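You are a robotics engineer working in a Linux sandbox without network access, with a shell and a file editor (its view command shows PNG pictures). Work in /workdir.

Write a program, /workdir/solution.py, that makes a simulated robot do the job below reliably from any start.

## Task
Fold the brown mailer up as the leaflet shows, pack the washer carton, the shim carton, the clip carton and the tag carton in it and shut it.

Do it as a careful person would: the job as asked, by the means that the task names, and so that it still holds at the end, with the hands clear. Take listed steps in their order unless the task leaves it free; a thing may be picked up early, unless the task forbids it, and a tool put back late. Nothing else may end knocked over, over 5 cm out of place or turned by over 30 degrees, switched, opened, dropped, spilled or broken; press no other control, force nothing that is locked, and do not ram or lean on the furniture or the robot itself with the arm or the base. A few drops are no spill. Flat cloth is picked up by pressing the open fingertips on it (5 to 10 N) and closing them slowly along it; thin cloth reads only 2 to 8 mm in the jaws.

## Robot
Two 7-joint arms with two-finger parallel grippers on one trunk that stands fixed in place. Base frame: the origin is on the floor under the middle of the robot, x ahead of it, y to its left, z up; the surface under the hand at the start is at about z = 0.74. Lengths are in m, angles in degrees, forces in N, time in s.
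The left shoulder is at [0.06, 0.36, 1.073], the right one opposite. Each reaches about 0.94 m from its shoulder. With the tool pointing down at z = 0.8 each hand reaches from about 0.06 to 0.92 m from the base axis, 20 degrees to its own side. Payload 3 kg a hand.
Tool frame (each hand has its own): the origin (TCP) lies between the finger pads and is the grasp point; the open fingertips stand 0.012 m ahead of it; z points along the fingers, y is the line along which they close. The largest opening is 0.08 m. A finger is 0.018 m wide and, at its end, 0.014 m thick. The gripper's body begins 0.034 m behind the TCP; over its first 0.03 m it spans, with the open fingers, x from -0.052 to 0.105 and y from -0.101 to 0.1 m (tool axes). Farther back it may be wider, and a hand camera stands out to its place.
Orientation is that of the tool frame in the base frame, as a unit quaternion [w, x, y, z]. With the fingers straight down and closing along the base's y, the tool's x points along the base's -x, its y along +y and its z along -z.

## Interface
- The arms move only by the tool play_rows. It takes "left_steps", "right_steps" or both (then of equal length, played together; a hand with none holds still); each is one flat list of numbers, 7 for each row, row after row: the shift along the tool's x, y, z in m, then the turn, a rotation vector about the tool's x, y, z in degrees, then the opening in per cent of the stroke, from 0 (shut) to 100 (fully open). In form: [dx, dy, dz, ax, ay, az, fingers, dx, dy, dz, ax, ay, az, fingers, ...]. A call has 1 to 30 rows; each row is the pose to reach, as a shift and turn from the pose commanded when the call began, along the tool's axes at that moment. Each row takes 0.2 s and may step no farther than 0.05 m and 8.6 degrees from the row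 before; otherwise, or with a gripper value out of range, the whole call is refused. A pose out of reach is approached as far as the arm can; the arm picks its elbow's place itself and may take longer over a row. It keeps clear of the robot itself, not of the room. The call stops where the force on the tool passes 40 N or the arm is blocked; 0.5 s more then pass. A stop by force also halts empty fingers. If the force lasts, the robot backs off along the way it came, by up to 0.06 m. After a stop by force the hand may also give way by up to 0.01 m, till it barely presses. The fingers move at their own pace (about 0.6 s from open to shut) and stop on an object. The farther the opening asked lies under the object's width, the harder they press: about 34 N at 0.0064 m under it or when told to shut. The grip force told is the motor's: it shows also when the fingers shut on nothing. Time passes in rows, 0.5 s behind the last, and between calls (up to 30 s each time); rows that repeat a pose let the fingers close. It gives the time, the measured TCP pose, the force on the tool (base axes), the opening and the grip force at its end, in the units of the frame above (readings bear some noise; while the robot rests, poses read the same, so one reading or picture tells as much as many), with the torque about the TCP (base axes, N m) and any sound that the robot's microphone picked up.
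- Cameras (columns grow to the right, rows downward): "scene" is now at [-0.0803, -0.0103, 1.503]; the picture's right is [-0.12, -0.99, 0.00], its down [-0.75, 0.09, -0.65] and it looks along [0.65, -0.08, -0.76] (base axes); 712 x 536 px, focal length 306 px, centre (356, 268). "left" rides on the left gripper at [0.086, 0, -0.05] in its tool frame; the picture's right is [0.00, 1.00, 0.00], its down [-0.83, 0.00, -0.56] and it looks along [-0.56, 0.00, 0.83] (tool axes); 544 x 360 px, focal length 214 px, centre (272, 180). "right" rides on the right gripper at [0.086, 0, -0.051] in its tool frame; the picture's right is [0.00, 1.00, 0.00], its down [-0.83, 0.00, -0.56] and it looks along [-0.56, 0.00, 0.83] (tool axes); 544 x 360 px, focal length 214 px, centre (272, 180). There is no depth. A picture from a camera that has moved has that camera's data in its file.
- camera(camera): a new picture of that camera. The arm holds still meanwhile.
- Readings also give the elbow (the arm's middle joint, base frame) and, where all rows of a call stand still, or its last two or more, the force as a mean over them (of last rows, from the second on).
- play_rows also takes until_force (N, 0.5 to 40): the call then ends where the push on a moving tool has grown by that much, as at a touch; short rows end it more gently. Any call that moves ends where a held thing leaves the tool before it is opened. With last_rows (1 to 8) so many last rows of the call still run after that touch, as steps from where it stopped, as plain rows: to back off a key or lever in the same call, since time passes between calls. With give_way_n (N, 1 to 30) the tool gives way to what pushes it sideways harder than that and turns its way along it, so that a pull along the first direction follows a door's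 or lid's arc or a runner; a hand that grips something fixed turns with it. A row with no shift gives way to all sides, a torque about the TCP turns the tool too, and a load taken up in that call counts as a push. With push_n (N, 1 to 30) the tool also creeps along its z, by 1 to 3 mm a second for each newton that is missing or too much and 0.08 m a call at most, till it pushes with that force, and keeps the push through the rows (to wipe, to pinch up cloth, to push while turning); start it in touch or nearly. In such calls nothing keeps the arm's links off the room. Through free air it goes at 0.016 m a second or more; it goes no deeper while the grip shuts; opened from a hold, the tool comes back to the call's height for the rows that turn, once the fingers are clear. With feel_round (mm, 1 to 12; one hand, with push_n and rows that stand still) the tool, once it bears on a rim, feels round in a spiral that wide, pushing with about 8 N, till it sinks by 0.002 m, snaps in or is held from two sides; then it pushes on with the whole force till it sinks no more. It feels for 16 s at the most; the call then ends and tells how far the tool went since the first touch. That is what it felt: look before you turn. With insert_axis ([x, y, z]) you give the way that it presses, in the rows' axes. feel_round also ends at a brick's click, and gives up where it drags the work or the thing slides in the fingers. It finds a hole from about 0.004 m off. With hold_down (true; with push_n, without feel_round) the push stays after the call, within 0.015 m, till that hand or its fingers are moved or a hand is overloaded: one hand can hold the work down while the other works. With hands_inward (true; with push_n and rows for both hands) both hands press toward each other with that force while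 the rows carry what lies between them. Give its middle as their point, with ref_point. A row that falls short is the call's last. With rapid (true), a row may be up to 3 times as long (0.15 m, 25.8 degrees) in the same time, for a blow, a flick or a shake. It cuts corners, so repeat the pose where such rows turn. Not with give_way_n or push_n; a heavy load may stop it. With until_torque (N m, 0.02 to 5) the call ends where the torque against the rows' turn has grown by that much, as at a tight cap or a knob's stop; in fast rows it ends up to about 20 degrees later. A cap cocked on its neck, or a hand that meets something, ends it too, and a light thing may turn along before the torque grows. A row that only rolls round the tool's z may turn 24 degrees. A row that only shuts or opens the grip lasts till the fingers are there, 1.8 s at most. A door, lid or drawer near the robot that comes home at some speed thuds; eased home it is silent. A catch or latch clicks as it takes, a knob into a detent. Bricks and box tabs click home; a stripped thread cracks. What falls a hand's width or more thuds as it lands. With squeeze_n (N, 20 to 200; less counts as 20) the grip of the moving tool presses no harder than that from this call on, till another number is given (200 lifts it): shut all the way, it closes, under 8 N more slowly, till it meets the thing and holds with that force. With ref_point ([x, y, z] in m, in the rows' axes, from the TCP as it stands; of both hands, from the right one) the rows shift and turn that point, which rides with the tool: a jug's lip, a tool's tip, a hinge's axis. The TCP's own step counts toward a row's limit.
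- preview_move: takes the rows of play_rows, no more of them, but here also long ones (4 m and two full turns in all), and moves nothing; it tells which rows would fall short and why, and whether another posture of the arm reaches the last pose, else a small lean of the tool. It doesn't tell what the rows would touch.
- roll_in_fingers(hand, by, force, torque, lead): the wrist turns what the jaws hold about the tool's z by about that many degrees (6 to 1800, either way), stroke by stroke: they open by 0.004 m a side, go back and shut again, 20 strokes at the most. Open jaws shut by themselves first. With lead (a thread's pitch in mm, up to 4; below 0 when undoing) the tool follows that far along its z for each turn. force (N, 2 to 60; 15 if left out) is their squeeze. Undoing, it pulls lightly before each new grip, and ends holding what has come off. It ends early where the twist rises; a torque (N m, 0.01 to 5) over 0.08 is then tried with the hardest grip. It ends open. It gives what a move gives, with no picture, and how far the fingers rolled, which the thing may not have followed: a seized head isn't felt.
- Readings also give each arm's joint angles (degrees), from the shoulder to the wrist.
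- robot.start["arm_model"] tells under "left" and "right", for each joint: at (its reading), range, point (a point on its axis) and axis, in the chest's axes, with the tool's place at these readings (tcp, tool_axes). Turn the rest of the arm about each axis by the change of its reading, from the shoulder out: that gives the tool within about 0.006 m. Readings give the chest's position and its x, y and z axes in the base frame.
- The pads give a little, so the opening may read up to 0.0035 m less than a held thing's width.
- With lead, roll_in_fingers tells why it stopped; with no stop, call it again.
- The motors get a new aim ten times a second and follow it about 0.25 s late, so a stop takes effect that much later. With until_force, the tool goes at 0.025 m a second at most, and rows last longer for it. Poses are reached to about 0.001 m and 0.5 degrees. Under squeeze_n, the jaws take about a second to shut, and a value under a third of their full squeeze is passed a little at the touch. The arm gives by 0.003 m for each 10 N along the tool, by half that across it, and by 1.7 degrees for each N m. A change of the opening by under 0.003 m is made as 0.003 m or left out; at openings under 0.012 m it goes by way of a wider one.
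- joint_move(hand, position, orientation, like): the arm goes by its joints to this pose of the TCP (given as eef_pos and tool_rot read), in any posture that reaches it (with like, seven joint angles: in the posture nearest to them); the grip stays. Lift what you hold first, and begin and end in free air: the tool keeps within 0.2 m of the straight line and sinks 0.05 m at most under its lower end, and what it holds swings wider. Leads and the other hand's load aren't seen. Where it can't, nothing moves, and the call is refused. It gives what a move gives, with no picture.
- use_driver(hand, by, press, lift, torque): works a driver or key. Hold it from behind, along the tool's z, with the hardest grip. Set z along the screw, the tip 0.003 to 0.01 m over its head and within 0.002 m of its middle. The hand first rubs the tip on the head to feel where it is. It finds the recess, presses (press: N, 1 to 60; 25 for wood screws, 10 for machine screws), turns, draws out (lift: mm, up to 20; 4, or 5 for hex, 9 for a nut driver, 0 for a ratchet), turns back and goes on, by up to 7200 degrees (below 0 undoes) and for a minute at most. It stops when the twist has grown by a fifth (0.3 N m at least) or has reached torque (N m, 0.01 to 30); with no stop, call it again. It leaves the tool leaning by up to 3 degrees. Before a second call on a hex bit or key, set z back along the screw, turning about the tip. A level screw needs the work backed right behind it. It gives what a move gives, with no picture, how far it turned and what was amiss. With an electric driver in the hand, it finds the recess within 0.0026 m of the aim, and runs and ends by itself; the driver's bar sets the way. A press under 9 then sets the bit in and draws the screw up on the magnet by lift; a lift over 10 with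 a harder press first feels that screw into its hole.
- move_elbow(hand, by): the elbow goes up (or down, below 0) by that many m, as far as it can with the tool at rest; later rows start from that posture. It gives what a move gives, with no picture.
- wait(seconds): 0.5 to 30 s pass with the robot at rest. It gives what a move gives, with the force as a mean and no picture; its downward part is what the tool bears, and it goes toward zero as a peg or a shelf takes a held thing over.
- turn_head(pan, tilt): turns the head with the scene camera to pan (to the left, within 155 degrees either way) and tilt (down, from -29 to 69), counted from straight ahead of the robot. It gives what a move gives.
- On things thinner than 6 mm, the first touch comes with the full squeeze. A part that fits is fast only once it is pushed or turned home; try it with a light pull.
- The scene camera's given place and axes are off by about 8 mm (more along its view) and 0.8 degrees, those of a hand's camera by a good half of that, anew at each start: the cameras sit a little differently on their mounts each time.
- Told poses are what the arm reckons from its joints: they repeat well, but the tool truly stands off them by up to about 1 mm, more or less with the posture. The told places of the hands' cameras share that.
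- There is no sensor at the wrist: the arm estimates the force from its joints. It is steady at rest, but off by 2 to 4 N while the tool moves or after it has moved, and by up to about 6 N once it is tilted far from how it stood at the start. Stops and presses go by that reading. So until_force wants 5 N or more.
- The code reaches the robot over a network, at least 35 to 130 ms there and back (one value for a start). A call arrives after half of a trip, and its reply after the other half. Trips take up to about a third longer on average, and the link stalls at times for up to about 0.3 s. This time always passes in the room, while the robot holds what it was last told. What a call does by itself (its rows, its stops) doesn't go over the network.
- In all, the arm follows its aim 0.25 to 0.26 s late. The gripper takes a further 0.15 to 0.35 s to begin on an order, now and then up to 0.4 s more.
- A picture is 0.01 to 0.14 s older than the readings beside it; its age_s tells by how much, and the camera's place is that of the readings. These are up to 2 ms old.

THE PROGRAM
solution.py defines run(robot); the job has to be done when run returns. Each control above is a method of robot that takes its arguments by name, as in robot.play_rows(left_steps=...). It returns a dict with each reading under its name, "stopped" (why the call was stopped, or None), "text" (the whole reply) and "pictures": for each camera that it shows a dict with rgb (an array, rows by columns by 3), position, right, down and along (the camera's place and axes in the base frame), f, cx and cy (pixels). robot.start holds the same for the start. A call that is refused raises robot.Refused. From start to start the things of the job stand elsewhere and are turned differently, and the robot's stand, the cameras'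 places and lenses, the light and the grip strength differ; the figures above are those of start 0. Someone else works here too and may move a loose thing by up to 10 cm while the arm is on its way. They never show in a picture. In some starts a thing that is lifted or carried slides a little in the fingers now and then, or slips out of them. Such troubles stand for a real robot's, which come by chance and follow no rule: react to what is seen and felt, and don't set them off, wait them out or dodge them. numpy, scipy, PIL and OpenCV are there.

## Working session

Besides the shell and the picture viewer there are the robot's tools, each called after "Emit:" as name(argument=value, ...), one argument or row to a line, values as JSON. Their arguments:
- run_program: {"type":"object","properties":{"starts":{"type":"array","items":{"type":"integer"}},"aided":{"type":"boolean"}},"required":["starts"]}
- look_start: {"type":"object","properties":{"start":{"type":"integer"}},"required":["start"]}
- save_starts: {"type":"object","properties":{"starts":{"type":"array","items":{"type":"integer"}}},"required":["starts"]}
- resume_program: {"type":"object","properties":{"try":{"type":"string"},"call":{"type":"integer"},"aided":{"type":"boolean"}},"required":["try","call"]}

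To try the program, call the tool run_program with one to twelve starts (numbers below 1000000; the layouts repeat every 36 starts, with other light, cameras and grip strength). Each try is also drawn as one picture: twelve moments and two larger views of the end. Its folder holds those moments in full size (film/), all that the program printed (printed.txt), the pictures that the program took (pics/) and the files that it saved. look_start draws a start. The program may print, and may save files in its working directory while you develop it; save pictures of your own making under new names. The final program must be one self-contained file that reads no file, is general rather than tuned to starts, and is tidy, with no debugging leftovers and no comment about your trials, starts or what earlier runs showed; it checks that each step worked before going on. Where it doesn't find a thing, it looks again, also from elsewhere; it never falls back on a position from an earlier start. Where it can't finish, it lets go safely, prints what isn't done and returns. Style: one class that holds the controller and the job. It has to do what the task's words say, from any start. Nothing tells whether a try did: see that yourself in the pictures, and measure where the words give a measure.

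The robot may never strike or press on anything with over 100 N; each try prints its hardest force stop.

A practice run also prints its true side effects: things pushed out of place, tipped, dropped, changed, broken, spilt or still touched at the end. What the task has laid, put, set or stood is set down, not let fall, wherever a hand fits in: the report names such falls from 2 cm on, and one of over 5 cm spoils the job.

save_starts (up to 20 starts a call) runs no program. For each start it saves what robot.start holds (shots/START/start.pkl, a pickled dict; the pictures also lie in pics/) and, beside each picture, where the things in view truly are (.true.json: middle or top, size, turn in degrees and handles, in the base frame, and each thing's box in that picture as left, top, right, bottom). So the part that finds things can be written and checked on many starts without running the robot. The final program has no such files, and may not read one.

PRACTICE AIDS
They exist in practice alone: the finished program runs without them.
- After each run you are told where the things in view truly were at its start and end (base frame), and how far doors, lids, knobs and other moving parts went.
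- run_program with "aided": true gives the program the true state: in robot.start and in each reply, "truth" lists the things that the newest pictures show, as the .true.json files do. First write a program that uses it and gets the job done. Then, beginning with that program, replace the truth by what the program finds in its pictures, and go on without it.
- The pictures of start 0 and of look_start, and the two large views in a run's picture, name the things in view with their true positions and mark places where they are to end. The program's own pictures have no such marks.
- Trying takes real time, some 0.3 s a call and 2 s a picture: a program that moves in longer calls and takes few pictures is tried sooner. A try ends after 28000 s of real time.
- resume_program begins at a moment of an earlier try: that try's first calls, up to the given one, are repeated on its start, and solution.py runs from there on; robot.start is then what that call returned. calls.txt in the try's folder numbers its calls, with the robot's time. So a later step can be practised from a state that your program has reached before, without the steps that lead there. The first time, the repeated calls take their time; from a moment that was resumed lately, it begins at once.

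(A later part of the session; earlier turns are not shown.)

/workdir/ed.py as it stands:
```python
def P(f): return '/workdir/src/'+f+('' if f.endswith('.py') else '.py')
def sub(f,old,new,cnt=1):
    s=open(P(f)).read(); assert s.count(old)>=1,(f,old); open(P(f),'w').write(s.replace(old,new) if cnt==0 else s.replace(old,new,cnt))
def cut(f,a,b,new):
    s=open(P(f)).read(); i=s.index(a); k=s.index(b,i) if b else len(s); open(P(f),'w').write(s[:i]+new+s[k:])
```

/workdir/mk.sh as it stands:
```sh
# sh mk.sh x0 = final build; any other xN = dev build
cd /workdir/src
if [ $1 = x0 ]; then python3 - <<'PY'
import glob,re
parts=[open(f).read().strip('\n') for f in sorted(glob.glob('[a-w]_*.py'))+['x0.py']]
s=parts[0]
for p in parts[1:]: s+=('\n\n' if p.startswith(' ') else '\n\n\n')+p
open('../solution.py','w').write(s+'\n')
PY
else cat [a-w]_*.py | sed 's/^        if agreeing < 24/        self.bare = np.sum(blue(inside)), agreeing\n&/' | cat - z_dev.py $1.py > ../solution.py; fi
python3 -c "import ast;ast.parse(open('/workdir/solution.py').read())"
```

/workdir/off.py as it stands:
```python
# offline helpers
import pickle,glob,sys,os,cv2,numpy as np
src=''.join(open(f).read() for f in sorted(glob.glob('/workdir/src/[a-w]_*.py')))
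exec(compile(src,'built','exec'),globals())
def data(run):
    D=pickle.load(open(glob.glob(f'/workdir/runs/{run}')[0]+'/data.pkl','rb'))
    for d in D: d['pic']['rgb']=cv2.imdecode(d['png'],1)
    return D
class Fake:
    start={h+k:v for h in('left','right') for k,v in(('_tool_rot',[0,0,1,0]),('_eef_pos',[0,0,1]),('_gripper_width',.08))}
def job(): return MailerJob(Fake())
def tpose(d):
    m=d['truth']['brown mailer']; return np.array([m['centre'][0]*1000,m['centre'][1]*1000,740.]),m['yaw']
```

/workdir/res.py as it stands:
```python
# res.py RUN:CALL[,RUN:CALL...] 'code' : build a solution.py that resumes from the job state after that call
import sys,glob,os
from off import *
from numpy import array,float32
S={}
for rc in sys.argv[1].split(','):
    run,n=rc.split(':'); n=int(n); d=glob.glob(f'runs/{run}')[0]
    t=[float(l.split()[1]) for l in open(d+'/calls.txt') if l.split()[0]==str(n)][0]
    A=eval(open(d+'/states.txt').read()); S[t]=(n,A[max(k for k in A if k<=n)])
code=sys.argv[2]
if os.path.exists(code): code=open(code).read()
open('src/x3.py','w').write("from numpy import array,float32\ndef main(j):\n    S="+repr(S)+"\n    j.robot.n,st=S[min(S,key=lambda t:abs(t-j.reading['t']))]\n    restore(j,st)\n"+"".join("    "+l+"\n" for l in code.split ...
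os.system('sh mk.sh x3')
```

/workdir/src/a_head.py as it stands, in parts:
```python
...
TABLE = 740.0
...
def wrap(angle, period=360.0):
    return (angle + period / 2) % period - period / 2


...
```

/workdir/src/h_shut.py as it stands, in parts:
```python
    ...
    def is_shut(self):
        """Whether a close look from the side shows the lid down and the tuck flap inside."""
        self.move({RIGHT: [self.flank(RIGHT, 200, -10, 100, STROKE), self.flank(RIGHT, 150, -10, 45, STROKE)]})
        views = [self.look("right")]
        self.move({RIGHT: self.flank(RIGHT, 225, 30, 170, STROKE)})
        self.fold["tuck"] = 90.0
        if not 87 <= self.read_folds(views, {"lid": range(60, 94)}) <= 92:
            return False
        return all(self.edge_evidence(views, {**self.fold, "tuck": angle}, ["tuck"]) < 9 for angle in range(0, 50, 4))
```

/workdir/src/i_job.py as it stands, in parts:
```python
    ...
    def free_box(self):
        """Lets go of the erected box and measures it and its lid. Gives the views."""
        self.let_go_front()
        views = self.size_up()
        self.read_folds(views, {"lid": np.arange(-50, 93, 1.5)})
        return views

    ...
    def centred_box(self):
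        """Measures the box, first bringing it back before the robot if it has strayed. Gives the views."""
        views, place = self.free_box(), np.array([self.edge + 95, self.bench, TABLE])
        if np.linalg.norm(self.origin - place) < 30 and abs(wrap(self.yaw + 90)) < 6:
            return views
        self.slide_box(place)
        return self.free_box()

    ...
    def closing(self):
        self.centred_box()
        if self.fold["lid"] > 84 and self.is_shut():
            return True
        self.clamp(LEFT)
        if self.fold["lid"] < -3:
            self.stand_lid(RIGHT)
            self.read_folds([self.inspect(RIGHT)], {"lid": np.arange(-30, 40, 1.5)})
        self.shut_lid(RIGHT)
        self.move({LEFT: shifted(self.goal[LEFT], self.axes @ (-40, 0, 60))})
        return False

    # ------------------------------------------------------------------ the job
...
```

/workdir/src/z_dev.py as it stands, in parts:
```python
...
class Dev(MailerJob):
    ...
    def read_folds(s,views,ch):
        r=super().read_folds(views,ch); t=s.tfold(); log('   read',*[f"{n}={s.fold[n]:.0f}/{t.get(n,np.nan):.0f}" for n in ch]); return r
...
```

```bash
cd /workdir && cat runs/079*/log.txt | cut -c1-200
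```

```text
   locate 0.7 bare/agree 0/439 err[-0.2, 1.8] -0.2
   read lid=-20/-21
804 #417 clamp[-1]->None | m[0, -2, 1] 0 t0 bw=90 fw=90 lfe=90 liw=95 llw=101 low=90 lwt=85 l=-21 rlw=99 tf=64
820 #423 stand_lid[1]->None | m[0, -2, 1] 0 t0 bw=91 fw=90 lfe=90 liw=95 llw=101 low=90 lwt=85 l=5 rlw=99 tf=64
   read lid=8/5
Setback: injected ['closing', 'shut_lid', 'move']
   match 0.74
   locate 8.2 bare/agree 0/427 err[-0.0, 0.8] -0.3
856 #443 recover[]->None | m[0, -1, 1] 0 t0 lfe=90 liw=95 llw=101 low=90 lwt=85 riw=92 rlw=99 row=90 rwt=87 tf=65
   locate 1.5 bare/agree 0/451 err[-0.1, -0.2] -0.6
   read lid=14/13
875 #456 clamp[-1]->None | m[0, 0, 1] 1 t0 bw=91 fw=90 liw=95 llw=101 low=90 lwt=85 l=13 rlw=99 rwt=87 tf=65
Setback: injected ['closing', 'shut_lid', 'move']
   match 0.94
   locate 1.9 bare/agree 0/441 err[0.3, -0.2] -0.7
913 #475 recover[]->None | m[0, 0, 1] 1 t0 bw=91 fw=90 liw=95 llw=101 low=90 lwt=85 l=69 rlw=99 row=90 rwt=87 tf=103
   locate 0.4 bare/agree 0/437 err[0.0, 0.1] -0.7
   read lid=72/69
931 #487 clamp[-1]->None | m[0, 0, 1] 1 t0 bw=91 fw=90 liw=95 llw=101 low=90 lwt=85 l=69 rlw=99 row=90 rwt=87 tf=103
Setback: injected ['closing', 'shut_lid', 'move']
   match 0.93
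   locate 2.0 bare/agree 0/496 err[-0.0, 0.0] -0.7
968 #507 recover[]->None | m[0, 0, 1] 1 t0 bw=91 fw=90 liw=95 llw=101 low=90 lwt=85 l=88 riw=92 rlw=99 row=90 rwt=87 tf=91
   locate 0.2 bare/agree 0/487 err[0.1, -0.1] -0.7
   read lid=90/88
   read lid=89/88
STAGE 14 True #515
The mailer is packed and shut.
```

View /workdir/runs/079_start109/film.png

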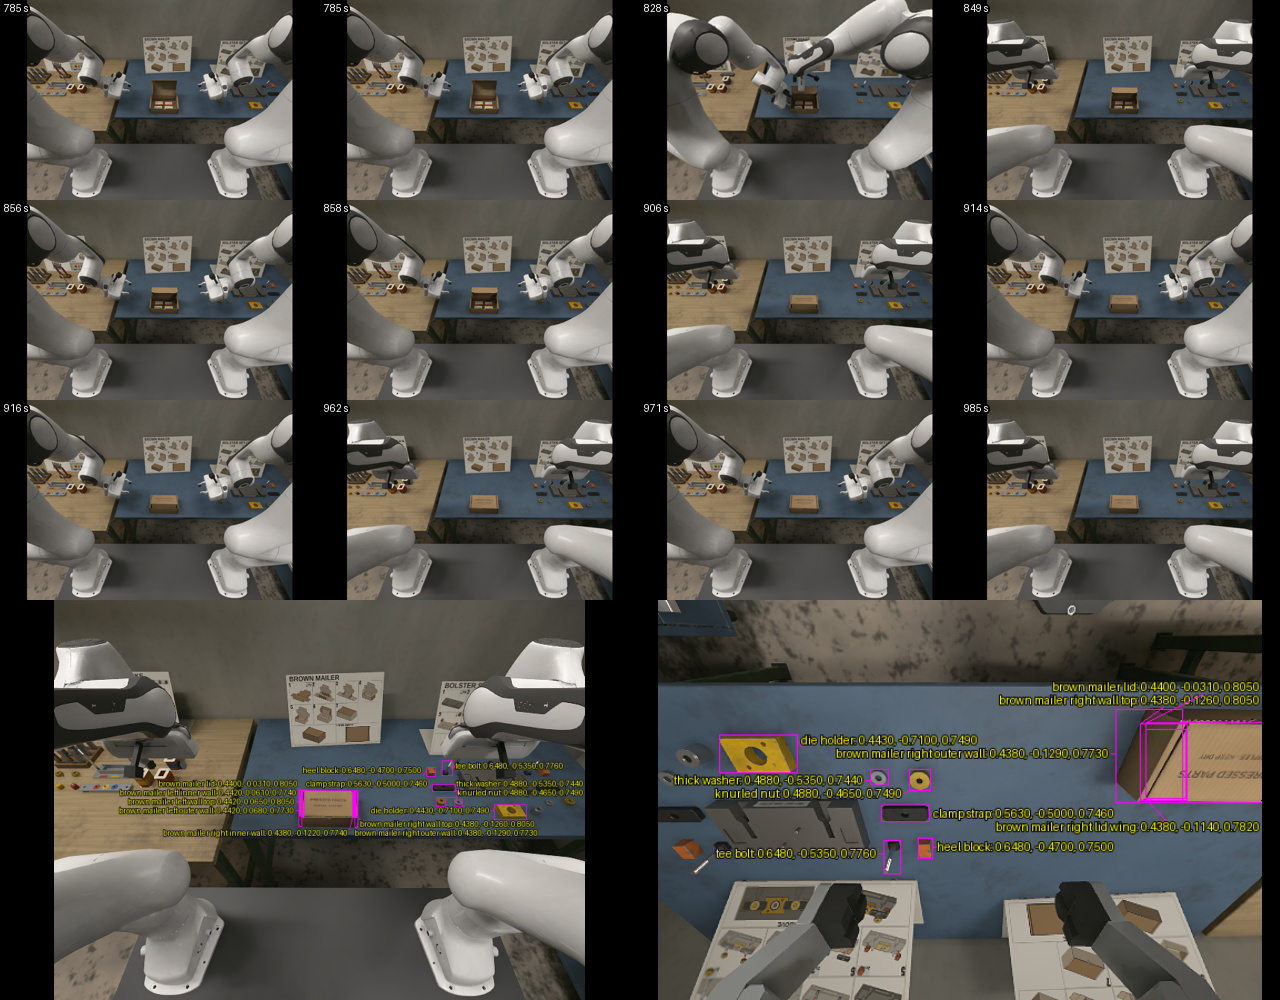

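```bash
cd /workdir && python3 - <<'E'
from ed import *
sub('h_shut','''        self.fold["tuck"] = 90.0
        if not 87 <= self.read_folds(views, {"lid": range(60, 94)}) <= 92:''','''        if not 87 <= self.read_folds(views, {"lid": range(60, 94)}) <= 91:''')
sub('i_job','''        if self.fold["lid"] > 84 and self.is_shut():
            return True
''','')
sub('i_job','''(-40, 0, 60))})
        return False''','''(-40, 0, 60))})
        self.free_box()
        return self.fold["lid"] > 84 and self.is_shut()''')
sub('i_job','''        """Measures the box, first bringing it back before the robot if it has strayed. Gives the views."""
        views, place = self.free_box(), np.array([self.edge + 95, self.bench, TABLE])
        if np.linalg.norm(self.origin - place) < 30 and abs(wrap(self.yaw + 90)) < 6:
            return views''','''        """Measures the box and, while it is open, brings it back if it has strayed. Gives the views."""
        views, place = self.free_box(), np.array([self.edge + 95, self.bench, TABLE])
        in_place = np.linalg.norm(self.origin - place) < 30 and abs(wrap(self.yaw + 90)) < 6
        if in_place or self.fold["lid"] > 20:
            return views''')
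E
python3 res.py 076_start109:404 r1.txt; cat sm.sh; cat lg.sh
```

```text
# sm.sh N [width]: anomalies of the last N runs
for D in $(ls -d /workdir/runs/* | tail -${1:-1}); do echo "== $(basename $D) $(tail -1 $D/calls.txt)"; python3 /workdir/sm.py $D ${2:-150}; done
# lg.sh [width] [n runs]
for D in $(ls -d /workdir/runs/* | tail -${2:-1}); do echo "== $(basename $D) $(tail -1 $D/calls.txt)"; cat $D/log.txt 2>/dev/null | cut -c1-${1:-220}; done
```

Emit:
resume_program(
  try="076_start109",
  call=404,
  aided=true,
)

```text
start 109: the program ran to its end; ended at 1032 s after 137 calls; force stops 0; side effects: none; picture: runs/080_start109/film.png
truly, at the start (base frame, m): brown mailer middle [0.471, -0.068, 0.741], turned -81.0 degrees; washer carton middle [0.541, 0.258, 0.749], turned -9.0 degrees; brown mailer inside top [0.475, -0.067, 0.743], turned -81.0 degrees; shim carton middle [0.729, 0.132, 0.749], turned 34.0 degrees; clip carton middle [0.507, -0.363, 0.749], turned 49.0 degrees; tag carton middle [0.604, -0.283, 0.749], turned 141.0 degrees; brown mailer right wall top middle [0.497, -0.231, 0.741], turned to 0.0 degrees (shut 90.0, open 0.0); brown mailer right inner wall middle [0.503, -0.264, 0.741], turned to 0.0 degrees (shut 90.0, open 0.0); brown mailer right outer wall middle [0.492, -0.196, 0.741], turned to -0.0 degrees (shut 90.0, open 0.0); brown mailer right back ear middle [0.578, -0.174, 0.741], turned to 0.0 degrees (shut 90.0, open 0.0); brown mailer right front ear middle [0.402, -0.201, 0.741], turned to -0.0 degrees (shut 90.0, open 0.0); brown mailer left inner wall middle [0.44, 0.129, 0.741], turned to 0.0 degrees (shut 90.0, open 0.0); brown mailer left wall top middle [0.446, 0.095, 0.741], turned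 to 0.0 degrees (shut 90.0, open 0.0); brown mailer left outer wall middle [0.451, 0.061, 0.741], turned to -0.0 degrees (shut 90.0, open 0.0); brown mailer left back ear middle [0.541, 0.066, 0.741], turned to 0.0 degrees (shut 90.0, open 0.0); brown mailer right lid wing middle [0.667, -0.149, 0.741], turned to 0.0 degrees (shut 90.0, open 0.0)
truly, at the end (base frame, m): knurled nut middle [0.488, -0.465, 0.749], turned -90.0 degrees; thick washer middle [0.488, -0.535, 0.744], turned -90.0 degrees; clamp strap middle [0.563, -0.5, 0.746], turned -90.0 degrees; brown mailer right wall top middle [0.438, -0.126, 0.805], turned to 87.3 degrees (shut 90.0, open 0.0); brown mailer right outer wall middle [0.438, -0.129, 0.773], turned to 89.6 degrees (shut 90.0, open 0.0); brown mailer right inner wall middle [0.439, -0.122, 0.774], turned to 92.0 degrees (shut 90.0, open 0.0); brown mailer right lid wing middle [0.44, -0.114, 0.78], turned to 98.9 degrees (shut 90.0, open 0.0); heel block middle [0.648, -0.47, 0.75], turned -90.0 degrees; tee bolt middle [0.648, -0.535, 0.776], turned -90.0 degrees; brown mailer left wall top middle [0.442, 0.065, 0.805], turned to 84.6 degrees (shut 90.0, open 0.0); brown mailer left outer wall middle [0.442, 0.068, 0.773], turned to 89.6 degrees (shut 90.0, open 0.0); die holder middle [0.443, -0.71, 0.749], turned -90.0 degrees; brown mailer left inner wall middle [0.442, 0.061, 0.774], turned to 94.7 degrees (shut 90.0, open 0.0); brown mailer left lid wing middle [0.443, 0.052, 0.78], turned to 100.6 degrees (shut 90.0, open 0.0); brown mailer lid middle [0.441, -0.03, 0.803], turned to 91.2 degrees (shut 90.0, open 0.0)
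truly, parts that move: brown mailer right wall top turns from 90 (shut) to 0 (open) degrees: 0 at the start, 0 to 87.4 on the way, 87.3 at the end; brown mailer right inner wall turns from 90 (shut) to 0 (open) degrees: 0 at the start, 0 to 92 on the way, 92 at the end; brown mailer right outer wall turns from 90 (shut) to 0 (open) degrees: -0 at the start, -0 to 89.6 on the way, 89.6 at the end; brown mailer right back ear turns from 90 (shut) to 0 (open) degrees: 0 at the start, 0 to 0 on the way, 0 at the end; brown mailer right front ear turns from 90 (shut) to 0 (open) degrees: -0 at the start, -0 to -0 on the way, -0 at the end; brown mailer left inner wall turns from 90 (shut) to 0 (open) degrees: 0 at the start, 0 to 94.7 on the way, 94.7 at the end; brown mailer left wall top turns from 90 (shut) to 0 (open) degrees: 0 at the start, 0 to 84.6 on the way, 84.6 at the end; brown mailer left outer wall turns from 90 (shut) to 0 (open) degrees: -0 at the start, -0 to 90.4 on the way, 89.6 at the end
```

```bash
cd /workdir && cat runs/080*/log.txt | cut -c1-200 | tail -14
```

```text
930 #486 clamp[-1]->None | m[0, -1, 1] 1 t0 bw=90 fw=90 liw=95 llw=101 low=90 lwt=85 l=69 riw=92 rlw=99 row=90 rwt=87 tf=103
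Setback: injected ['closing', 'shut_lid', 'move']
   match 0.93
   locate 2.3 bare/agree 0/494 err[-0.2, 0.4] -0.5
968 #506 recover[]->None | m[0, 0, 1] 1 t0 bw=90 fw=90 liw=95 llw=101 low=90 lwt=85 l=89 riw=92 rlw=99 row=90 rwt=87 tf=91
   locate 0.2 bare/agree 0/492 err[-0.2, 0.3] -0.5
   read lid=90/89
985 #518 clamp[-1]->None | m[0, 0, 1] 1 t0 bw=90 fw=90 liw=95 llw=101 low=90 lwt=85 l=89 riw=92 rlw=99 row=90 rwt=87 tf=91
1010 #528 shut_lid[1]->None | m[0, 0, 1] 1 t0 bw=91 fw=90 liw=95 llw=101 low=90 lwt=85 l=91 riw=92 rlw=99 row=90 rwt=87 tf=88
   locate 0.3 bare/agree 0/587 err[-0.2, 0.5] -0.4
   read lid=86/91
   read lid=89/91
STAGE 14 True #537
The mailer is packed and shut.
```

```bash
cd /workdir && cp -r src src_080 && sh mk.sh x2
```

```text
(no output)
```

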